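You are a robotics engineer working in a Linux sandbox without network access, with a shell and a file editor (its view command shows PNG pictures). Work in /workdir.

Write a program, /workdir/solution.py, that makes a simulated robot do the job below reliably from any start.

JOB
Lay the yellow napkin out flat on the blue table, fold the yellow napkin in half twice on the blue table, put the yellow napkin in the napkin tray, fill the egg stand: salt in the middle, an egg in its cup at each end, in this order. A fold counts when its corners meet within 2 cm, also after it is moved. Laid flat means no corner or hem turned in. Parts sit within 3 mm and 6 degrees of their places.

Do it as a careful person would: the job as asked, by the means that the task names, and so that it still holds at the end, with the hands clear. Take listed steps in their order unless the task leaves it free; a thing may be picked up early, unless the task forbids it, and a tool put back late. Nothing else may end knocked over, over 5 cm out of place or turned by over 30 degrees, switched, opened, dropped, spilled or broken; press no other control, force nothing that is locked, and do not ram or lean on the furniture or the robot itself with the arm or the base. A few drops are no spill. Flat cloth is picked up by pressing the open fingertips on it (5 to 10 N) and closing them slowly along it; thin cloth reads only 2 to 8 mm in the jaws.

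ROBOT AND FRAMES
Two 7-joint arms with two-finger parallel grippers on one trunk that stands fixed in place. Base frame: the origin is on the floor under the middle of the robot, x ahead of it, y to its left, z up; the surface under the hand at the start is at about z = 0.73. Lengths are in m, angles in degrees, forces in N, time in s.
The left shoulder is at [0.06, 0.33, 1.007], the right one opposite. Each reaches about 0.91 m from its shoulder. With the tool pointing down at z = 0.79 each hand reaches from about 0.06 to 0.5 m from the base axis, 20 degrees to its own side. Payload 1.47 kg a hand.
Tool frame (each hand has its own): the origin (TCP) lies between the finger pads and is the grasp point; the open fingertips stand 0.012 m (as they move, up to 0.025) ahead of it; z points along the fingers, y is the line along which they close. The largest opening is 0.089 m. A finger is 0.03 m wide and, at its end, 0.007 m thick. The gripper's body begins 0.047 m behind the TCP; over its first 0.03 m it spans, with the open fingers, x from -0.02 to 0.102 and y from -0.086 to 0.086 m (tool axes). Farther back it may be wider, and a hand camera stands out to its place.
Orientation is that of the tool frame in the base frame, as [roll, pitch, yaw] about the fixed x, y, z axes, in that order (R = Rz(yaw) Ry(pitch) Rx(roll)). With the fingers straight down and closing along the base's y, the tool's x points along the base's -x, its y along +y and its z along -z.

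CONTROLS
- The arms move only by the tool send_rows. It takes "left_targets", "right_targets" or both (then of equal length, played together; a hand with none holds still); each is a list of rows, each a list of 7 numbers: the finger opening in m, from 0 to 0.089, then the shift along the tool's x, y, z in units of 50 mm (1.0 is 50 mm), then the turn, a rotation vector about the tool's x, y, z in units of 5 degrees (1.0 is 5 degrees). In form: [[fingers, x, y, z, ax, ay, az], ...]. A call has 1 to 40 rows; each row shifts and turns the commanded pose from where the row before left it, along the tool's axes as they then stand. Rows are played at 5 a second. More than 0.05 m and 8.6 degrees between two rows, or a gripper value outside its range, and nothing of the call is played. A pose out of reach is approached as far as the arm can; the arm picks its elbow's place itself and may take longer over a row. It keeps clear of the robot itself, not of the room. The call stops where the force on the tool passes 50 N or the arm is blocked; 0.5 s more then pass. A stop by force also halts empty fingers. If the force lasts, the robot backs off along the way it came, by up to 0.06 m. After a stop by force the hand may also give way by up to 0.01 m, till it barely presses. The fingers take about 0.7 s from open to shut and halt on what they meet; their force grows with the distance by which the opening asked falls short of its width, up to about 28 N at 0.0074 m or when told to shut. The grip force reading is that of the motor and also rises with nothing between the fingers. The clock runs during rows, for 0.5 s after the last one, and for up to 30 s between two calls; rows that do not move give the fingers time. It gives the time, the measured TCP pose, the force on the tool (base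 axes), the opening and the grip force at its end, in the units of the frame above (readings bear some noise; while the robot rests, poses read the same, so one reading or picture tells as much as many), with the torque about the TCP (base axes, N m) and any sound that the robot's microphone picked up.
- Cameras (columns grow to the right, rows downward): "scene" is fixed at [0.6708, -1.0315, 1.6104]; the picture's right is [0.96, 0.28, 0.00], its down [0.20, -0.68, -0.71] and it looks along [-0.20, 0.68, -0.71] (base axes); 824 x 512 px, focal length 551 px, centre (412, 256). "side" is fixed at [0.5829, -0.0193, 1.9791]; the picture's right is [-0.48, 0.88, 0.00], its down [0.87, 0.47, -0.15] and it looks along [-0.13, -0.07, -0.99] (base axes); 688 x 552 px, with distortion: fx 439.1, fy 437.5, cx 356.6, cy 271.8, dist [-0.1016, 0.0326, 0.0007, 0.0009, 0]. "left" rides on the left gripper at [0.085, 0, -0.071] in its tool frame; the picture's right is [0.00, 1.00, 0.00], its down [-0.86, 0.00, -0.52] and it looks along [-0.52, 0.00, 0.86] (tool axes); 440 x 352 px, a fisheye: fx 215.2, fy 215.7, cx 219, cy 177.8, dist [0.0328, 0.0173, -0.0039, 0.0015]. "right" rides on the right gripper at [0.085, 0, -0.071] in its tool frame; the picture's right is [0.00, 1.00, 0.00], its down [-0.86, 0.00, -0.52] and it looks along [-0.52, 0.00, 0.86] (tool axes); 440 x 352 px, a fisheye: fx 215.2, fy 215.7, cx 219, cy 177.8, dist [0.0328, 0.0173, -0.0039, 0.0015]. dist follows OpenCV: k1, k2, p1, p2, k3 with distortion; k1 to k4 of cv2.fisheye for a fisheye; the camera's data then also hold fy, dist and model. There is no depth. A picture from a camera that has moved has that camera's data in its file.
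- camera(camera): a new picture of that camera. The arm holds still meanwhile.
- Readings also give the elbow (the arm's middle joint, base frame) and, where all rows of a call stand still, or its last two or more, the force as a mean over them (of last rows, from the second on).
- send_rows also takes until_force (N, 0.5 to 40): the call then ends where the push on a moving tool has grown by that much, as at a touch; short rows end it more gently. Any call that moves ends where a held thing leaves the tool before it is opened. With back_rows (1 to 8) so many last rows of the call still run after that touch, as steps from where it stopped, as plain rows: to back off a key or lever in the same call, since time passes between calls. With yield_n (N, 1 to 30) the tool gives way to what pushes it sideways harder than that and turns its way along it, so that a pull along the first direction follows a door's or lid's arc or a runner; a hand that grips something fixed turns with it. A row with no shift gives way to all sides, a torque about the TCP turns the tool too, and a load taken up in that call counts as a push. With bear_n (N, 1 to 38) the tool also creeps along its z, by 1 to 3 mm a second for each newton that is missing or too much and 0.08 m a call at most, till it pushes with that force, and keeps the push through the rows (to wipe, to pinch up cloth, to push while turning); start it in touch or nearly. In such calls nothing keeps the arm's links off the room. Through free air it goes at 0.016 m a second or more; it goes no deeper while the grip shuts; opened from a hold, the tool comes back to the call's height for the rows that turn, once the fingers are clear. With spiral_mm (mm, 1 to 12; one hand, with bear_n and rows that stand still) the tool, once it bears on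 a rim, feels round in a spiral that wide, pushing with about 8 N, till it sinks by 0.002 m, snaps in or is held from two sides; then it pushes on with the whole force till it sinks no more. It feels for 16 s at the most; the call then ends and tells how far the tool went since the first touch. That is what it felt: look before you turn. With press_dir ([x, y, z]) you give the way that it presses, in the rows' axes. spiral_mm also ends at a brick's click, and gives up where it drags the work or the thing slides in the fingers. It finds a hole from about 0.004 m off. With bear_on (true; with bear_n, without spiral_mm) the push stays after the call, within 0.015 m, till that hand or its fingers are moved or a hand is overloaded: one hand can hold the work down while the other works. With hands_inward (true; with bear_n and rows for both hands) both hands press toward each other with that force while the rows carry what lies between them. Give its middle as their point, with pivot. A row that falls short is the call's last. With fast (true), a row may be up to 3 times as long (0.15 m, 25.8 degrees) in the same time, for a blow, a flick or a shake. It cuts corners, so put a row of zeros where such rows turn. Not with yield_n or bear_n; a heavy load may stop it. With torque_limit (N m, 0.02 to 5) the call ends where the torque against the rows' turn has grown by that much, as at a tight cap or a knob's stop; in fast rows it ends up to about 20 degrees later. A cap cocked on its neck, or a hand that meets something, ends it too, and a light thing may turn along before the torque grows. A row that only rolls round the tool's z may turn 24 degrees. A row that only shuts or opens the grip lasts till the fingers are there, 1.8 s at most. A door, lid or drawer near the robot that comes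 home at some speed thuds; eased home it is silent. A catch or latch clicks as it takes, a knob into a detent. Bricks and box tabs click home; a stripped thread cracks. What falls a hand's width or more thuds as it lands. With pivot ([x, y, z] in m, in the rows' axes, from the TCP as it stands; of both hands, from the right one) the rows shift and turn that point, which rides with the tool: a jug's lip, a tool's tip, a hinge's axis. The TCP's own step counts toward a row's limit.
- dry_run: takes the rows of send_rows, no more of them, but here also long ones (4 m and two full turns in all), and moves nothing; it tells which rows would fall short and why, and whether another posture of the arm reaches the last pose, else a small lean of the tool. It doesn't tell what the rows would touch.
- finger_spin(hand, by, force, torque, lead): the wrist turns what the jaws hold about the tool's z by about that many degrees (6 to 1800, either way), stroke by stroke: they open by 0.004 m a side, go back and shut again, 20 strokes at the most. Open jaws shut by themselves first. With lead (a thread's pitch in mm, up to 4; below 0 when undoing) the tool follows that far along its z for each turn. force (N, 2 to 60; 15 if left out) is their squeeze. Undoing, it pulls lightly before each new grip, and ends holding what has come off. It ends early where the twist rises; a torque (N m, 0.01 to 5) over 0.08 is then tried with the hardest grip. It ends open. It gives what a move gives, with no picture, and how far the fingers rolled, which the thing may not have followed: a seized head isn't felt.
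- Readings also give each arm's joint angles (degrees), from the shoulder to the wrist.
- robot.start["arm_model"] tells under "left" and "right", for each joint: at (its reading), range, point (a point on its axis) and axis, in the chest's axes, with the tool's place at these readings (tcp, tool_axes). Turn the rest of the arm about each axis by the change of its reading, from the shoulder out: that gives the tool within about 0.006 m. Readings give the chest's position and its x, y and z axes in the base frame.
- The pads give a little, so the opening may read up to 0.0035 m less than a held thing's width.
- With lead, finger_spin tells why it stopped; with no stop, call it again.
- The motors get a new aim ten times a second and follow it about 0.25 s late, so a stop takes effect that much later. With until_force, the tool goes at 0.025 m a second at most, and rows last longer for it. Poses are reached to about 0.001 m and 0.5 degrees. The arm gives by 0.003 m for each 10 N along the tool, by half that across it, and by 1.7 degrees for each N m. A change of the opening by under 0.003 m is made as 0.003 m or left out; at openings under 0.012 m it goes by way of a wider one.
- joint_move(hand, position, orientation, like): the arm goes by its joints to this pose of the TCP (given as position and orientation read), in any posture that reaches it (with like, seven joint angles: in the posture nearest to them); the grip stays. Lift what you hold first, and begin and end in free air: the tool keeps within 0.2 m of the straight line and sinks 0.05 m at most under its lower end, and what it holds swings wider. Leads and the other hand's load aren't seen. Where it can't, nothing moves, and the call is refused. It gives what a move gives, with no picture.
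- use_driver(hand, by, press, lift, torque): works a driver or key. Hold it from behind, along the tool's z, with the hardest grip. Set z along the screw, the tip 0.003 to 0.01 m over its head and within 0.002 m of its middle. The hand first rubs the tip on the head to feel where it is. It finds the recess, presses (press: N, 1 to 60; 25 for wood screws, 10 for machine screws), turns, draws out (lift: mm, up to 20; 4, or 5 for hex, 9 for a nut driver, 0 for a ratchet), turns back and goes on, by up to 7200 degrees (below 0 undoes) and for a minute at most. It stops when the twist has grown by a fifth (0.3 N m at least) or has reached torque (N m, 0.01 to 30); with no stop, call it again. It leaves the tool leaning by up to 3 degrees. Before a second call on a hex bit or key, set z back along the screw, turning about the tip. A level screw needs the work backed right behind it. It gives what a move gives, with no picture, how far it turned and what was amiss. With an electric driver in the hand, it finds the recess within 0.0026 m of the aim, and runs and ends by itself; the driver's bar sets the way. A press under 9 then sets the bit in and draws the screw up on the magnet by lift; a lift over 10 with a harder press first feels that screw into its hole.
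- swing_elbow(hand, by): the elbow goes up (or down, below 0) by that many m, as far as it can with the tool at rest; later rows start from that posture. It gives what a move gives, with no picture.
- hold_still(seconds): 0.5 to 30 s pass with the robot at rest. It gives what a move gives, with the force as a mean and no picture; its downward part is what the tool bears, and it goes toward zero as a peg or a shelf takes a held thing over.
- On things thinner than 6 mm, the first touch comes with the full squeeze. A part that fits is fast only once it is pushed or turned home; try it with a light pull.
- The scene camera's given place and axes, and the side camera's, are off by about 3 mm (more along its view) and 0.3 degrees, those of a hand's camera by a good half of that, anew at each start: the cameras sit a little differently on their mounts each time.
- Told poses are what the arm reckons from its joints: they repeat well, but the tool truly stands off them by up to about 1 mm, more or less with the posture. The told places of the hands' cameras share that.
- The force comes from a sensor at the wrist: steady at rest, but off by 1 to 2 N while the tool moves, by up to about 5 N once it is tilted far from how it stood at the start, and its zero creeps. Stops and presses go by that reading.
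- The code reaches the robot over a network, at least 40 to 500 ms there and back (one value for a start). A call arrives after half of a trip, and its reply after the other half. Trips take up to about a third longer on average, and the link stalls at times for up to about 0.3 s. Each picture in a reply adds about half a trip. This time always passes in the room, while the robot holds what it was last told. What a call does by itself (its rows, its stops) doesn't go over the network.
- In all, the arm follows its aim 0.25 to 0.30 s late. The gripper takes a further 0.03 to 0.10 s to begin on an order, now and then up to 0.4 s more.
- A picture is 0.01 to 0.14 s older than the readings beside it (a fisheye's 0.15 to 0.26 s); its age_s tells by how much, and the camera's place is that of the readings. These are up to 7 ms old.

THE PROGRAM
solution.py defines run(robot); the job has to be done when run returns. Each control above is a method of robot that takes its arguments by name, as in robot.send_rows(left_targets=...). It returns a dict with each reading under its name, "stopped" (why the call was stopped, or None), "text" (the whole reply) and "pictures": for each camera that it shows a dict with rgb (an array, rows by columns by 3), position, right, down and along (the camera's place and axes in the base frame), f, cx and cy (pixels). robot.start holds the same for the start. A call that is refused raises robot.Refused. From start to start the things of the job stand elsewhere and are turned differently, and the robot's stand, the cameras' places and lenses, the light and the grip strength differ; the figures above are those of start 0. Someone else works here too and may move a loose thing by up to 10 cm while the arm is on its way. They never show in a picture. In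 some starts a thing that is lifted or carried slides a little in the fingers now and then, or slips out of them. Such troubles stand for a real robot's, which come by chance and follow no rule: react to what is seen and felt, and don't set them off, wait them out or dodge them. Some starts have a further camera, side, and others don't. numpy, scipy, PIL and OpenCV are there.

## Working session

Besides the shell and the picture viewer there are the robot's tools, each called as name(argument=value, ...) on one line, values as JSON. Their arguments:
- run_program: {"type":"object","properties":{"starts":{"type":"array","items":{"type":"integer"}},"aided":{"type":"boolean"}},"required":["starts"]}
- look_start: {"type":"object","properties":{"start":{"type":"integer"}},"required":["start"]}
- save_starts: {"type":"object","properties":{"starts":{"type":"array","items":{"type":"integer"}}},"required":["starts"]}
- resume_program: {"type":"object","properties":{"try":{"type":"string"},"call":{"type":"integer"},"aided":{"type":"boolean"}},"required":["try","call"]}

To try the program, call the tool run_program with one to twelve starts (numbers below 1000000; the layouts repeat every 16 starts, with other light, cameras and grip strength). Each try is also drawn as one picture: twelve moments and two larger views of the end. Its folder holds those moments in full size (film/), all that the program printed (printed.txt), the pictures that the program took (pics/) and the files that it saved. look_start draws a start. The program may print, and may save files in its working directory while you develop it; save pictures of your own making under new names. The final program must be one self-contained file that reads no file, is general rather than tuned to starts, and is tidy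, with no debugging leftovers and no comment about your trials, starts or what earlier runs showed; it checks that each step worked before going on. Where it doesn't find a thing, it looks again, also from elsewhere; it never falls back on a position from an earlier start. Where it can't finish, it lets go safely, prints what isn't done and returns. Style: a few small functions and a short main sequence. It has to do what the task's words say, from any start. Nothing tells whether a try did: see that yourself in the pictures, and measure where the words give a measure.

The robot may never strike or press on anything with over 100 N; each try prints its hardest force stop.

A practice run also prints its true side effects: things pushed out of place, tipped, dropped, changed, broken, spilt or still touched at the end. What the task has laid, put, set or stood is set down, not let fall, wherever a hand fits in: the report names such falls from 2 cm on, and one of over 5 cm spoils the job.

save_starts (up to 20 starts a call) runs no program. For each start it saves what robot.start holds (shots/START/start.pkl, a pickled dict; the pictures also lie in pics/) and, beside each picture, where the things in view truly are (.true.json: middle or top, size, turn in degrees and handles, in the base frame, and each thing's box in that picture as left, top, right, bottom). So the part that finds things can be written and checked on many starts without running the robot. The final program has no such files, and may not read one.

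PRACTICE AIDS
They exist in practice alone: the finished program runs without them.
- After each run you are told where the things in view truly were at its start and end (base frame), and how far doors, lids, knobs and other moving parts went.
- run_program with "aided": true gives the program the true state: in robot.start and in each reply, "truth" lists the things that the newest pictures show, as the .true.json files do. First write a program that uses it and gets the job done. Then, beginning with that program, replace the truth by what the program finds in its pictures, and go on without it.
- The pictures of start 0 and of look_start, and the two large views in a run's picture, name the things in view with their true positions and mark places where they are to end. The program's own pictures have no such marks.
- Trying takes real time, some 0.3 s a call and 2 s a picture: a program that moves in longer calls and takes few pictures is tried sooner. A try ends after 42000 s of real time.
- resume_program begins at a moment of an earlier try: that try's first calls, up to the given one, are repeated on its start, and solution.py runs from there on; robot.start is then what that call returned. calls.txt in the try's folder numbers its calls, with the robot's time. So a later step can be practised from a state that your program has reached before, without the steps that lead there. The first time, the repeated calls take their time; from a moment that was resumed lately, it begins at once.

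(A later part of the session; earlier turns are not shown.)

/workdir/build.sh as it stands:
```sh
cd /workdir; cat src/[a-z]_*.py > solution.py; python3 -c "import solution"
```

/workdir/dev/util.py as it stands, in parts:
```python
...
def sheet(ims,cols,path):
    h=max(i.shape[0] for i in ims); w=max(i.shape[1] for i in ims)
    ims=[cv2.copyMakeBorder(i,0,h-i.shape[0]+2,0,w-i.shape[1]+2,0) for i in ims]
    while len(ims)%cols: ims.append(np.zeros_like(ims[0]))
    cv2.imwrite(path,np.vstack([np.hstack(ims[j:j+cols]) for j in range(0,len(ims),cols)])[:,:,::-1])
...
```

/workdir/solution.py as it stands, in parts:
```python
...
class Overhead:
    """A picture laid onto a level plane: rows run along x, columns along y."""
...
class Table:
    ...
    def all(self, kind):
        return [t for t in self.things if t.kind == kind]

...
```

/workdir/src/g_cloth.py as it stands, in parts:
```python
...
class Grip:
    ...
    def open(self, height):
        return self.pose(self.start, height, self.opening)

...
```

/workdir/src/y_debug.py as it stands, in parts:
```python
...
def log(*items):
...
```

```bash
cd /workdir; cat src/c_vision.py
```

```text
# ---------------------------------------------------------------- pictures

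def project(pic, points):
    """Pixel (column, row) of base-frame points in a hand camera's fisheye picture."""
    v = np.asarray(points, float) - pic['position']
    x, y, z = v @ pic['right'], v @ pic['down'], v @ pic['along']
    r = np.maximum(np.hypot(x, y), 1e-9)
    angle = np.arctan2(r, z)
    scale = angle * np.polyval([*pic['dist'][::-1], 1], angle ** 2) / r
    return np.stack([pic['cx'] + pic['f'] * scale * x, pic['cy'] + pic['fy'] * scale * y], -1) - 0.5


def log_colours(pic):
    r, g, b = np.log(cv2.GaussianBlur(pic['rgb'].astype(np.float32), (0, 0), 0.6) + 4).transpose(2, 0, 1)
    return np.dstack([r - g, g - b, g])


def table_hue(pic):
    """Redness and yellowness of the table, the bluest wide surface in a picture from well above it."""
    upper = log_colours(pic)[:210, 60:380].reshape(-1, 3)
    upper = upper[upper[:, 2] > np.log(55), :2]
    return np.median(upper[upper.sum(1) < np.percentile(upper.sum(1), 10) + 0.15], 0)


def tints(pic):
    """Per pixel, against the table's blue: redness, yellowness and brightness (log ratios)."""
    colours = log_colours(pic)
    upper = colours[:210, 60:380].reshape(-1, 3)
    off = np.abs(upper[:, :2] - pic['hue']).sum(1) + (upper[:, 2] < np.log(55))
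    return colours - np.r_[pic['hue'], np.median(upper[off <= max(0.08, np.percentile(off, 3)), 2])].astype(np.float32)


class Overhead:
    """A picture laid onto a level plane: rows run along x, columns along y."""

    def __init__(self, pic, centre, half, z=TABLE, cell=0.001):
        self.cell, self.origin, self.z, self.lens = cell, np.asarray(centre[:2]) - half, z, pic['position']
        self.pic = pic  # debug
        count = np.round(2 * np.broadcast_to(half, 2) / cell).astype(int)
        self.xy = self.origin + cell * np.moveaxis(np.indices(count), 0, -1)
        self.uv = project(pic, np.dstack([self.xy, np.full(count, z)])).astype(np.float32)
        self.red, self.yellow, self.light = cv2.remap(tints(pic), self.uv, None, cv2.INTER_LINEAR,
                                                      borderValue=(0, 0, -9)).transpose(2, 0, 1)

    def sample(self, image, xy):
        return ndimage.map_coordinates(image, np.moveaxis((xy - self.origin) / self.cell, -1, 0), order=1)

    def silhouette(self, points):
        """The polygon, counterclockwise, that a convex body covers in this view."""
        rays = points - self.lens
        flat = (self.lens + rays * (self.z - self.lens[2]) / rays[:, 2:])[:, :2]
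        return flat[cv2.convexHull(flat.astype(np.float32), returnPoints=False)[:, 0]]

    def covered(self, polygon, margin=0.0):
        mask = np.zeros(self.red.shape, np.uint8)
        cv2.fillPoly(mask, [np.round((polygon - self.origin) / self.cell).astype(np.int32)[:, ::-1]], 1)
        return morph(mask, cv2.MORPH_DILATE, round(margin / self.cell))


def disc(radius):
    return cv2.getStructuringElement(cv2.MORPH_ELLIPSE, (2 * radius + 1,) * 2)


def morph(mask, operation, radius):
    return cv2.morphologyEx(mask.astype(np.uint8), operation, disc(radius)) > 0


def napkin_mask(view, things=()):
    """The yellow cloth with its white stripes, which these things beside it must not be taken for."""
    yellow = morph((view.yellow > 0.42) & (view.yellow > 1.6 * view.red) & (view.light > -1.2), cv2.MORPH_OPEN, 2)
    wood = morph((view.red > 0.33) & (view.yellow < 1.35 * view.red), cv2.MORPH_OPEN, 4)
    pale = (view.red + view.yellow > 0.25) & (view.light > -0.7) & ~morph(wood, cv2.MORPH_DILATE, 3)
    for thing in things:
        pale &= ~view.covered(view.silhouette(thing.body()), 0.005) | (thing.kind == 'tray')
    rim = view.red + view.yellow > 0.45 * cv2.dilate(view.red + view.yellow, disc(3))
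    mask = morph(yellow | (pale & rim & morph(yellow, cv2.MORPH_DILATE, 16)), cv2.MORPH_CLOSE, 2)
    labels, count = ndimage.label(morph(mask, cv2.MORPH_OPEN, 1))
    if count == 0:
        return mask
    return ndimage.binary_fill_holes(labels == 1 + np.argmax(ndimage.sum(yellow, labels, range(1, count + 1))))


def trace(view, mask):
    """The mask's outline in the base frame, counterclockwise, a point every millimetre."""
    ring = max(cv2.findContours(mask.astype(np.uint8), cv2.RETR_EXTERNAL, cv2.CHAIN_APPROX_NONE)[0], key=len)
    ring = ndimage.gaussian_filter1d(view.origin + view.cell * ring[:, 0, ::-1], 1.2, axis=0, mode='wrap')
    ring = ring if cv2.contourArea(ring.astype(np.float32), True) > 0 else ring[::-1]
    return resample(ring)


def resample(polygon, count=None):
    """Evenly spaced points round a polygon: so many, or one every millimetre."""
    closed = np.r_[polygon, polygon[:1]]
    way = np.r_[0, np.cumsum(np.linalg.norm(np.diff(closed, axis=0), axis=1))]
    stops = np.linspace(0, way[-1], count or max(3, round(way[-1] / 0.001)), endpoint=False)
    return np.stack([np.interp(stops, way, closed[:, k]) for k in (0, 1)], 1)


def cross(a, b):
    return a[..., 0] * b[..., 1] - a[..., 1] * b[..., 0]
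```

```bash
cd /workdir; cat dev/chain.py; python3 dev/chain.py 052 054 058 | cut -c1-220
```

```text
"""from the flat napkin's shape and the pairs after fold 1 to the pairs after fold 2 (along = top beyond lower at the open side, side = top toward the left/far end)"""
import sys,re,ast,glob,numpy as np,pickle
def own(l): return np.array(ast.literal_eval(re.search(r'own=(\[\[.*?\]\])',l).group(1)))*1000
def U(v): return v/np.linalg.norm(v)
F=lambda v:''.join('%4.0f'%x for x in v); T=[]
for d in sorted(sum([glob.glob('runs/%s_start*'%a) for a in sys.argv[1:]],[])):
    L=open(d+'/log.txt').read().split('\n')
    fs=[i for i,l in enumerate(L) if 'FOLD out' in l and 'lane' in l]
    for n,(f,g) in enumerate(zip(fs,fs[1:]+[len(L)])):
        al=lambda key:[i for i in range(f,g) if key in L[i]]
        if len(al('TRUTH released'))!=2: continue
        B=own(L[al('TRUTH before')[0]]); B2=own(L[al('TRUTH before')[-1]]); H=own(L[al('TRUTH hung')[0]]); K2=own(L[al('TRUTH look')[-1]]); R1,R2=(own(L[i]) for i in al('TRUTH released'))
        if np.ptp(R2[:,0])>70 or np.ptp(R2[:,1])>70: continue
        o=np.argsort(-H[:,2]); (NL,NR),(FL,FR)=(sorted(p,key=lambda j:-H[j,1]) for p in (o[:2],o[2:]))
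        u=U(B[NL]-B[NR]+B[FL]-B[FR]); S=(B[FL]+B[FR]-B[NL]-B[NR])@u/2
        def pairs(P):
            u=U((P[NL]+P[FL]-P[NR]-P[FR])[:2]); w=np.array([-u[1],u[0]])
            return [np.array([(P[a]-P[b])[:2]@w,(P[a]-P[b])[:2]@u,(P[a]-P[b])[2]]) for a,b in ((NL,FL),(NR,FR))]
        l1,r1=pairs(R1); l2,r2=pairs(B2)
        lq=(R2[NL]-R2[FL])[[1,0,2]]*(1,-1,1); rq=(R2[NR]-R2[FR])[[1,0,2]]*(1,1,-1)
        sp=max(np.linalg.norm(a-b) for a in R2 for b in R2)
        T.append(dict(d=d,n=n,S=S,l1=l1,r1=r1,l2=l2,r2=r2,lq=lq,rq=rq,sp=sp,dz=H[FL,2]-H[FR,2],par=1-2*(NL%2)))
        print(d[5:8],d.split('start')[1].rjust(3),n,'S%4.0f dz%4.0f'%(S,T[-1]['dz']),'| far',F(l1),' >',F(lq),'| near',F(r1),' >',F(r2),' >',F(rq),'| %3.0f'%sp)
pickle.dump(T,open('v/chain.pkl','wb'))
052 100 0 S  -8 dz   3 | far   -4   6   0  >    3  -0   0 | near   -1  15   1  >   -2  13  13  >   -8  23  -1 |  24
052 101 0 S  -8 dz  13 | far    2  11   0  >    6  -3   5 | near    1   9   3  >    1  -1  11  >    8   7  -8 |  24
052 103 0 S -11 dz  10 | far    5  -3   9  >    9  -7   0 | near   -8   2   1  >   -8  -4  11  >   -2   2  -1 |  25
052 108 0 S -15 dz  12 | far   -3   4   4  >    5  -3   2 | near   -3  10   1  >   -5   3  13  >    0  11  -2 |  22
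052 109 0 S  -9 dz  -8 | far  -12   7   6  >    1   2  -2 | near   -9   8   6  >   -8   0  13  >   -5   7  -6 |  14
052 110 0 S -20 dz   4 | far   -5   7   3  >    8  -1  -2 | near   -6  12  14  >   -7  -5  22  >   -8  15 -13 |  21
052 111 0 S  -9 dz   6 | far  -10   3   0  >    4  -0   0 | near  -12   3  -5  >  -16  -0  11  >  -10   1  -1 |  18
052  96 0 S   5 dz  -3 | far   -5 -13  -5  >  -13  -3   1 | near  -22   6   2  >  -22   5   6  >  -22   5  -5 |  29
052  98 0 S   7 dz   2 | far   -6  -2   1  >    5  -7   0 | near  -11   3  -5  >  -11   7   6  >  -23   3   2 |  24
052  99 0 S -18 dz   5 | far   -4   6   3  >    5   2   0 | near  -12   1   1  >   -5   1   3  >   -4   1  -2 |  17
054 114 0 S -12 dz  13 | far   -2   5   9  >    9  -5  -3 | near   -4   4  -1  >   -2  -2  14  >    0   0  -1 |  13
054 115 0 S   6 dz  -5 | far   -7  -6   2  >    0 -11   0 | near  -14  -2   2  >   -1   0   2  >   -5   0  -3 |  28
054 115 1 S  -5 dz  -1 | far   -2   9  -1  >   15  -6   7 | near   -2  -3   7  >   -3  -8  14  >   -2   5  -6 |  21
054 116 0 S -12 dz  -6 | far    1  -1   0  >   15 -21   2 | near   -7  -1   3  >   -8  -6   7  >   -5   3  -5 |  26
054 118 1 S   7 dz   1 | far   -7 -15  13  >   -1  -3   0 | near   -7  -1   0  >   -6   1   1  >    4   5  -0 |   8
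054 120 0 S -11 dz   4 | far    1   0   0  >    9  -4   2 | near  -10  -4  -4  >   -6   1   3  >   -5   1  -1 |  20
054 120 1 S -12 dz   9 | far   -0  -2  11  >    8  -2  -3 | near   -6  10   2  >   -8   1  11  >   -2   1  -6 |  11
054 121 0 S  -6 dz -21 | far    0   6   1  >   21 -19   3 | near   -6  10 -12  >  -14   4  10  >  -16  -9  12 |  32
054 124 0 S  -4 dz  -5 | far    0  -2   1  >   10  -7   0 | near   -8  -2   2  >  -10  -3   9  >   -3   0  -4 |  14
054 126 0 S   4 dz  20 | far    2  -1  -1  >    4  -7   3 | near   -2  -4   0  >    4  -8   2  >   -4  -1  -6 |  16
054 127 0 S  -9 dz  -6 | far   -5  -4   1  >    2  -3   0 | near   -9  -1  -2  >   -9  -2   2  >   -2   1  -1 |   5
058 144 0 S   0 dz   0 | far   -1  -1   1  >    8  -5   0 | near   -3   7   1  >   -5  -4  10  >   -6   2  -2 |   9
058 144 1 S  -0 dz   0 | far   -3  -3  -2  >    3  -1   0 | near  -12   5  13  >  -12 -21  18  >   -6 -26  -1 |  27
058 145 0 S  -8 dz   2 | far   -4   5  -2  >    6   1  -1 | near  -10   1   2  >   -8  -1   9  >   -4   4  -2 |  15
058 145 1 S  -2 dz -12 | far    2  -0   5  >    6  -5   2 | near  -13   2   6  >  -13  -8  17  >   -5   1  -8 |  20
058 145 2 S  15 dz  -2 | far  -11  -8   7  >  -22  -5   1 | near    6  -5   1  >    7  -5   1  >    5  -1  -0 |  33
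058 147 1 S  12 dz  17 | far  -26  -7  27  >    1  -7  -4 | near   11   9  17  >   17 -16  12  >   11 -14 -11 |  22
058 148 0 S  -3 dz  -2 | far   -1   2   3  >    2  -1   0 | near   -9   5  -3  >   -7   4  -1  >   -3   3  -1 |  12
058 149 0 S   2 dz   4 | far  -13   1   3  >    4  -0   0 | near   -6  -1   2  >  -11  -8  15  >   -2   0  -1 |  14
058 151 0 S   2 dz  11 | far    0 -18  14  >   -2 -14  -3 | near    3   4   2  >    2   4   2  >   -1   7  -0 |  20
058 152 1 S -15 dz -14 | far  -26  13   8  >  -17  -0 -10 | near  -42  12  22  >  -38   3  15  >  -42   7  -7 |  49
058 152 2 S  -2 dz -24 | far   -3  -3   7  >    5  -6  -2 | near  -23   8   0  >  -16   2  21  >  -20   9  -4 |  23
058 152 3 S  -7 dz   0 | far   -3   5   3  >   12 -10   3 | near  -23   2   5  >  -25  -8  29  >  -30   4  -4 |  36
058 154 0 S  -8 dz  -1 | far    3  -2  -6  >   31 -23  10 | near  -13  14  10  >  -16   8  19  >  -25   0   1 |  40
058 154 2 S   9 dz -12 | far   -5  -5   7  >  -20   1  -4 | near   -3   1  19  >    0 -16  23  >    9  -3 -16 |  34
058 155 0 S  -2 dz   1 | far   -8   3  -3  >    8  -3   0 | near   -8  -2   3  >   -7  -9   8  >   -7   0  -5 |  12
058 155 1 S  -5 dz -22 | far    1   1   9  >   26  -4  -4 | near    2  22  11  >    5  19  32  >   -7  23 -19 |  37
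058 155 2 S  10 dz  -5 | far  -22  -1  -3  >   -8 -19   0 | near  -18  -1   5  >  -15  -8  18  >  -14  -3  -2 |  35
058 155 3 S  13 dz  42 | far  -27 -14  19  >  -11   4  -9 | near  -15  -2  -6  >   -8   1  -3  >   -2   2  -0 |  18
058 156 0 S  -7 dz  -5 | far    6  -6   0  >   10 -15   0 | near  -19   5   4  >  -19   9   4  >  -12   2  -1 |  33
058 156 1 S   4 dz  11 | far    0  -1  13  >   29 -11   0 | near    2   0   6  >    4  -4   2  >    7   3 -10 |  45
058 156 2 S   4 dz   1 | far   -4   8   3  >    4  -2   0 | near  -18  -1   0  >  -17  -2   4  >   -2   1  -1 |  11
058 157 0 S  -4 dz -17 | far   -5  -0   1  >    6 -12   3 | near   -3   7   2  >   -5   2  12  >   -3   5  -5 |  16
058 157 1 S -16 dz -25 | far  -77   9  12  >  -22  -0  -6 | near  -25  10  16  >  -25  10  15  >  -25   4  -7 |  33
058 159 0 S   2 dz  -3 | far   -5  -0   6  >    2  -5  -5 | near   -6   5  10  >   -7 -15  16  >   -6  19 -12 |  23
058 159 3 S -17 dz  -7 | far   -2   9  17  >   11  -2 -10 | near  -21  12   7  >  -23   9   9  >  -32  14   4 |  39
```

```bash
cd /workdir; d=runs/058_start159; ls $d | head -30 | tr '\n' ' '; ls $d/pics | wc -l; ls $d/pics | sed -n 1,12p; cat $d/pics/$(ls $d/pics | grep right.json | sed -n 20p); grep -n "FOLD out" -B3 -A3 $d/log.txt | head -12 | cut -c1-260; grep -n camera $d/calls.txt | sed -n 30,36p; grep -n "def calibrate" -A22 src/d_things.py src/e_place.py | head -60; ls dev
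```

```text
calls.txt close_19.png close_54.png film film.png log.txt nap_03.png nap_04.png nap_05.png nap_06.png nap_07.png nap_08.png nap_09.png nap_12.png nap_13.png nap_14.png nap_18.png nap_20.png nap_21.png nap_22.png nap_23.png nap_24.png nap_25.png nap_26.png nap_29.png nap_30.png nap_31.png nap_32.png nap_35.png nap_36.png 482
000_left.json
000_left.png
000_right.json
000_right.png
000_scene.json
000_scene.png
000_side.json
000_side.png
002_left.json
002_left.png
004_left.json
004_left.png
{"position": [0.5667, -0.2167, 0.877], "right": [-0.0034, -0.8184, -0.5746], "down": [-0.8551, -0.2955, 0.426], "along": [-0.5185, 0.4928, -0.6988], "f": 215.2, "cx": 219.0, "cy": 177.8, "fy": 215.7, "dist": [0.0328, 0.0173, -0.0039, 0.0015], "model": "fisheye", "age_s": 0.188}62- 223.5 quad [[0.3913, 0.0449], [0.4006, -0.2942], [0.7293, -0.2818], [0.7337, 0.0509]]
63- 223.5 joints [26, -25, -2, 126, 0, 79, 115] [-26, 15, 55, 86, -12, 84, 119]
64- 226.6 corners [0.3982, 0.033] [0.4022, -0.2884] expected [[0.3913, 0.0449], [0.4006, -0.2942]]
65: 226.6 FOLD out 0.040 lane [0.3645, -0.117] 0 span 0.285
66- 226.6 TRUTH before apart 463 own=[[0.729, -0.283, 0.737], [0.403, -0.295, 0.737], [0.397, 0.036, 0.734], [0.726, 0.037, 0.739]] top=0.741 open=0.96
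67- 236.0 pinch [('l', [0.424, 0.015], 271, [0.0, 0.0]), ('r', [0.428, -0.27], -269, [0.0, 0.0])] [0.002, 0.0032] [0.002, 0.002]
68- 240.1 TRUTH hung apart 449 own=[[0.336, -0.284, 0.746], [0.325, -0.281, 1.054], [0.325, 0.045, 1.052], [0.338, 0.036, 0.743]] top=1.058 open=0.07
--
93- 291.1 joints [10, -26, 12, 126, 6, 79, 109] [-35, 22, 70, 85, -21, 87, 124]
94- 291.1 over [0.0347, 0.038]
95- 295.2 POSTURE above [34, 6, 3, 137, 73, 39, -19] [-98, 62, 94, 150, -35, 51, 33] [0.13, 0.28, 1.29] [0.07, -0.59, 1.15]
96: 295.2 FOLD out 0.080 {'left': 48, 'right': 55} [0.3515, -0.1251] span 0.080
113:113 223.7 s camera
114:114 224.2 s camera
117:117 226.8 s camera
118:118 227.2 s camera
119:119 227.5 s camera
126:126 240.3 s camera
129:129 247.2 s camera
src/e_place.py:125:def calibrate(arms, table):
src/e_place.py-126-    """Finds how the left camera sits on its mount: its error turns with the hand, the stand does not."""
src/e_place.py-127-    first, second = (find_rim(arms, table, 'salt', 0, yaw) for yaw in (90, 270))
src/e_place.py-128-    if np.linalg.norm(second - first) < 0.014:
src/e_place.py-129-        arms.lens_offset['left'] += down(90).T @ at(second - first, 0) / 2
src/e_place.py-130-    log('lens', arms.lens_offset['left'] * 1000)
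src/e_place.py-131-
src/e_place.py-132-
src/e_place.py-133-def locate(arms, table, thing):
src/e_place.py-134-    """Fits a thing closely from right above it, following it if it has moved; False if it is not seen."""
src/e_place.py-135-    others, loose = [t for t in table.things if t is not thing], [t for t in table.things if t.kind in RADIUS]
src/e_place.py-136-    for attempt in range(4):
src/e_place.py-137-        aim, pic = thing.xy, look_down(arms, thing.xy)
src/e_place.py-138-        view = Overhead(pic, aim, 0.2, thing.waist()[2])
src/e_place.py-139-        guesses = [thing] + find(view, [thing.kind], table.on_top(view.xy) & (np.linalg.norm(view.xy - aim, axis=-1) < 0.15), others)
src/e_place.py-140-        merit, found = best(fit_from_above(pic, guess, table.floor(guess.xy, 0, loose)) for guess in guesses)
src/e_place.py-141-        note_things(arms, view, [found], merit)
src/e_place.py-142-        vars(thing).update(vars(found))
src/e_place.py-143-        if np.linalg.norm(thing.xy - aim) < 0.009:
src/e_place.py-144-            return merit > 0.5
src/e_place.py-145-    return False
src/e_place.py-146-
src/e_place.py-147-
aim2.py
chain.py
chain2.py
corner_cf.py
corner_data.py
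corner_est.py
corner_fit.py
curls.py
ears.py
f1.py
f1b.py
f1c.py
f1d.py
f2.py
f2c.py
fake.py
folds.py
fsheet.py
half.py
hist2.py
history.py
hung.py
naps.py
opens.py
pairs.py
pick.py
quarter_close.py
quarter_data.py
quarter_edges.py
quarter_edges2.py
quarter_fit.py
quarter_flaw.py
render.py
rp
show.sh
smooth.py
stages.py
sum.py
synth.py
t84.py
t85.py
t_above.py
t_bar.py
t_c2.py
t_clear.py
t_corner.py
t_edges.py
t_fake.py
t_fit.py
t_flow.py
t_front.py
t_nap.py
t_paint.py
t_quad.py
t_replay.py
t_room.py
t_sits.py
t_stand.py
t_things.py
t_top.py
t_tow.py
t_wide.py
tabs.py
tows.py
trace.py
util.py
z_napkin.py
z_stand.py
zoom1.py
```

```bash
cd /workdir; cat dev/util.py | head -60; cat > dev/raised_data.py <<'EOF'
"""pre-pinch pictures of fold 1 with the true corners"""
import sys,re,ast,glob,json,numpy as np,pickle,cv2
def own(l): return np.array(ast.literal_eval(re.search(r'own=(\[\[.*?\]\])',l).group(1)))
def nums(l): return [float(x) for x in re.findall(r'-?\d+\.\d+(?:e-?\d+)?',l)][1:]
def load(f):
    p=json.load(open(f+'.json')); p={k:np.array(v) if isinstance(v,list) else v for k,v in p.items()}; p['rgb']=cv2.imread(f+'.png')[...,::-1].copy(); return p
rows=[]
for d in sorted(sum([glob.glob('runs/%s_start*'%a) for a in sys.argv[1:]],[])):
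    L=open(d+'/log.txt').read().split('\n')
    calls=[(int(l.split()[0]),float(l.split()[1]),l.split()[3]) for l in open(d+'/calls.txt') if re.match(r'\d+ ',l)]
    pics=sorted((int(f.split('/')[-1].split('_')[0]),f.split('_')[-1][:-4],f[:-4]) for f in glob.glob(d+'/pics/*.png'))
    T=dict((c[0],c[1]) for c in calls)
    for n,f in enumerate([i for i,l in enumerate(L) if 'FOLD out' in l and 'lane' in l]):
        t=float(L[f+1].split()[0]); c0=max(i for i in range(f) if ' corners ' in L[i])
        if 'TRUTH before' not in L[f+1] or 'None' in L[c0]: continue
        rows.append(dict(d=d,n=n,t=t,truth=own(L[f+1]),seen=np.array(nums(L[c0])[:4]).reshape(2,2),quad=np.array(nums(L[max(i for i in range(f) if ' quad ' in L[i])])).reshape(4,2),pics=pics,T=T))
r=rows[0]; print(r['t'],[(k,c,r['T'].get(k)) for k,c,_ in r['pics'] if abs(r['T'].get(k,0)-r['t'])<6],len(rows))
pickle.dump(rows,open('v/raised0.pkl','wb'))
EOF
python3 dev/raised_data.py 052 054 058; head -5 runs/058_start159/calls.txt
```

```text
import json,cv2,numpy as np,glob,pickle
def load(f):
    d=json.load(open(f[:-4]+'.json'))
    d={k:(np.array(v) if isinstance(v,list) else v) for k,v in d.items()}
    d['rgb']=cv2.imread(f)[:,:,::-1].copy()
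    if f.endswith(('left.png','right.png')):
        import os,sys; sys.path.insert(0,'/workdir'); import solution
        first=sorted(glob.glob(os.path.dirname(f)+'/*_'+f.split('_')[-1]))[:2][-1]
        d['hue']=solution.table_hue(dict(rgb=cv2.imread(first)[:,:,::-1]))
    return d
def truth(i):
    out={}
    for f in glob.glob(f'/workdir/shots/{i}/pics/*.true.json'):
        for o in json.load(open(f))['things']:
            out[(o['name'],tuple(o.get('centre',o.get('top'))))]=o
    return list(out.values())
def sheet(ims,cols,path):
    h=max(i.shape[0] for i in ims); w=max(i.shape[1] for i in ims)
    ims=[cv2.copyMakeBorder(i,0,h-i.shape[0]+2,0,w-i.shape[1]+2,0) for i in ims]
    while len(ims)%cols: ims.append(np.zeros_like(ims[0]))
    cv2.imwrite(path,np.vstack([np.hstack(ims[j:j+cols]) for j in range(0,len(ims),cols)])[:,:,::-1])
def project(pic,pts):
    v=np.asarray(pts,float)-pic['position']
    x,y,z=v@pic['right'],v@pic['down'],v@pic['along']
    r=np.maximum(np.hypot(x,y),1e-9)
    k=pic.get('dist',[0]*5)
    if pic.get('model')=='fisheye':
        t=np.arctan2(r,z); s=t*np.polyval([k[3],k[2],k[1],k[0],1],t*t)/r
    else:
        z=np.maximum(z,1e-6); s=np.polyval([k[1],k[0],1],(r/z)**2)/z
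    return np.stack([pic['cx']+pic['f']*s*x,pic['cy']+pic.get('fy',pic['f'])*s*y],-1)
def overhead(pic,x0,x1,y0,y1,z=.73,res=.001):
    X,Y=np.meshgrid(np.arange(x1,x0,-res),np.arange(y1,y0,-res),indexing='ij')
    uv=project(pic,np.stack([X,Y,np.full_like(X,z)],-1)).astype(np.float32)
    return cv2.remap(pic['rgb'],uv[...,0]-.5,uv[...,1]-.5,cv2.INTER_CUBIC)
def centre(i):
    T=truth(i)
    for o in T:
        if o['name']=='blue table': return o['top'][0],o['top'][1]
    o=[o for o in T if o['name']=='egg stand'][0]['centre']; return o[0]-.014,o[1]-.335
173.4 [(95, 'right', 173.7), (96, 'scene', 174.9)] 58
1 1.5 s send_rows
2 1.7 s camera
3 3.9 s send_rows
4 4.0 s camera
5 5.3 s camera
```

```bash
cd /workdir; cat > dev/raised_data.py <<'EOF'
"""pre-pinch pictures of fold 1 with the true corners"""
import sys,re,ast,glob,json,numpy as np,pickle,cv2
sys.path.insert(0,'dev'); from util import load
def own(l): return np.array(ast.literal_eval(re.search(r'own=(\[\[.*?\]\])',l).group(1)))
def nums(l): return [float(x) for x in re.findall(r'-?\d+\.\d+(?:e-?\d+)?',l)][1:]
rows=[]
for d in sorted(sum([glob.glob('runs/%s_start*'%a) for a in sys.argv[1:]],[])):
    L=open(d+'/log.txt').read().split('\n')
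    pics=sorted((int(f.split('/')[-1].split('_')[0]),f.split('_')[-1][:-4],f) for f in glob.glob(d+'/pics/*.png'))
    pos=[np.array(json.load(open(f[:-4]+'.json'))['position']) for _,_,f in pics]
    start=0
    for n,f in enumerate([i for i,l in enumerate(L) if 'FOLD out' in l and 'lane' in l]):
        c0=max(i for i in range(f) if ' corners ' in L[i])
        if 'TRUTH before' not in L[f+1] or 'None' in L[c0]: continue
        ex=np.array(nums(L[c0])[4:8]).reshape(2,2)
        k=[i for i in range(start,len(pics)-2) if [p[1] for p in pics[i:i+3]]==['left','right','scene'] and all(abs(pos[i+j][2]-.947)<.02 and np.linalg.norm(pos[i+j][:2]-ex[j]-(.013,.065*(1-2*j)))<.03 for j in (0,1))]
        if not k: print('none',d,n); continue
        k=k[0]; start=k+2
        top=max(i for i in range(k) if pics[i][1]=='right' and pos[i][2]>1.1)
        rows.append(dict(d=d[5:8]+'/'+d.split('start')[1],n=n,truth=own(L[f+1]),seen=np.array(nums(L[c0])[:4]).reshape(2,2),quad=np.array(nums(L[max(i for i in range(f) if ' quad ' in L[i])])).reshape(4,2),left=load(pics[k][2]),right=load(pics[k+1][2]),top=load(pics[top][2])))
print(len(rows)); pickle.dump(rows,open('v/raised.pkl','wb'))
EOF
sh build.sh; python3 dev/raised_data.py 052 054 058
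cat > dev/raised_show.py <<'EOF'
import sys,pickle,numpy as np,cv2; sys.path[:0]=['.','dev']
import solution as S; from util import sheet
R=pickle.load(open('v/raised.pkl','rb')); ims=[]
for r in R:
    xy=r['seen'][1]; j=np.linalg.norm(r['truth'][:,:2]-xy,axis=1).argmin(); r['z']=(r['truth'][j,2]-.731)*1000; r['j']=j
R.sort(key=lambda r:-r['z'])
for r in R[:14]+R[20:50:5]:
    t=[]
    for h in ('right','left'):
        v=S.Overhead(r[h],r['seen'][1]+(.035,.015),(.06,.045),cell=.0005)
        im=np.ascontiguousarray(cv2.remap(r[h]['rgb'],v.uv,None,cv2.INTER_CUBIC))
        cv2.circle(im,tuple(int(round(x)) for x in (r['truth'][r['j'],:2]-v.origin)[::-1]/v.cell),2,(255,0,0),-1)
        t.append(im[::-1,::-1])
    im=np.ascontiguousarray(np.hstack(t)); cv2.putText(im,f"{r['d']} {r['n']} z{r['z']:.0f}",(5,232),0,.6,(0,0,0),2); ims.append(im)
sheet(ims,4,'v/m.jpg')
EOF
python3 dev/raised_show.py
```

```text
58
```

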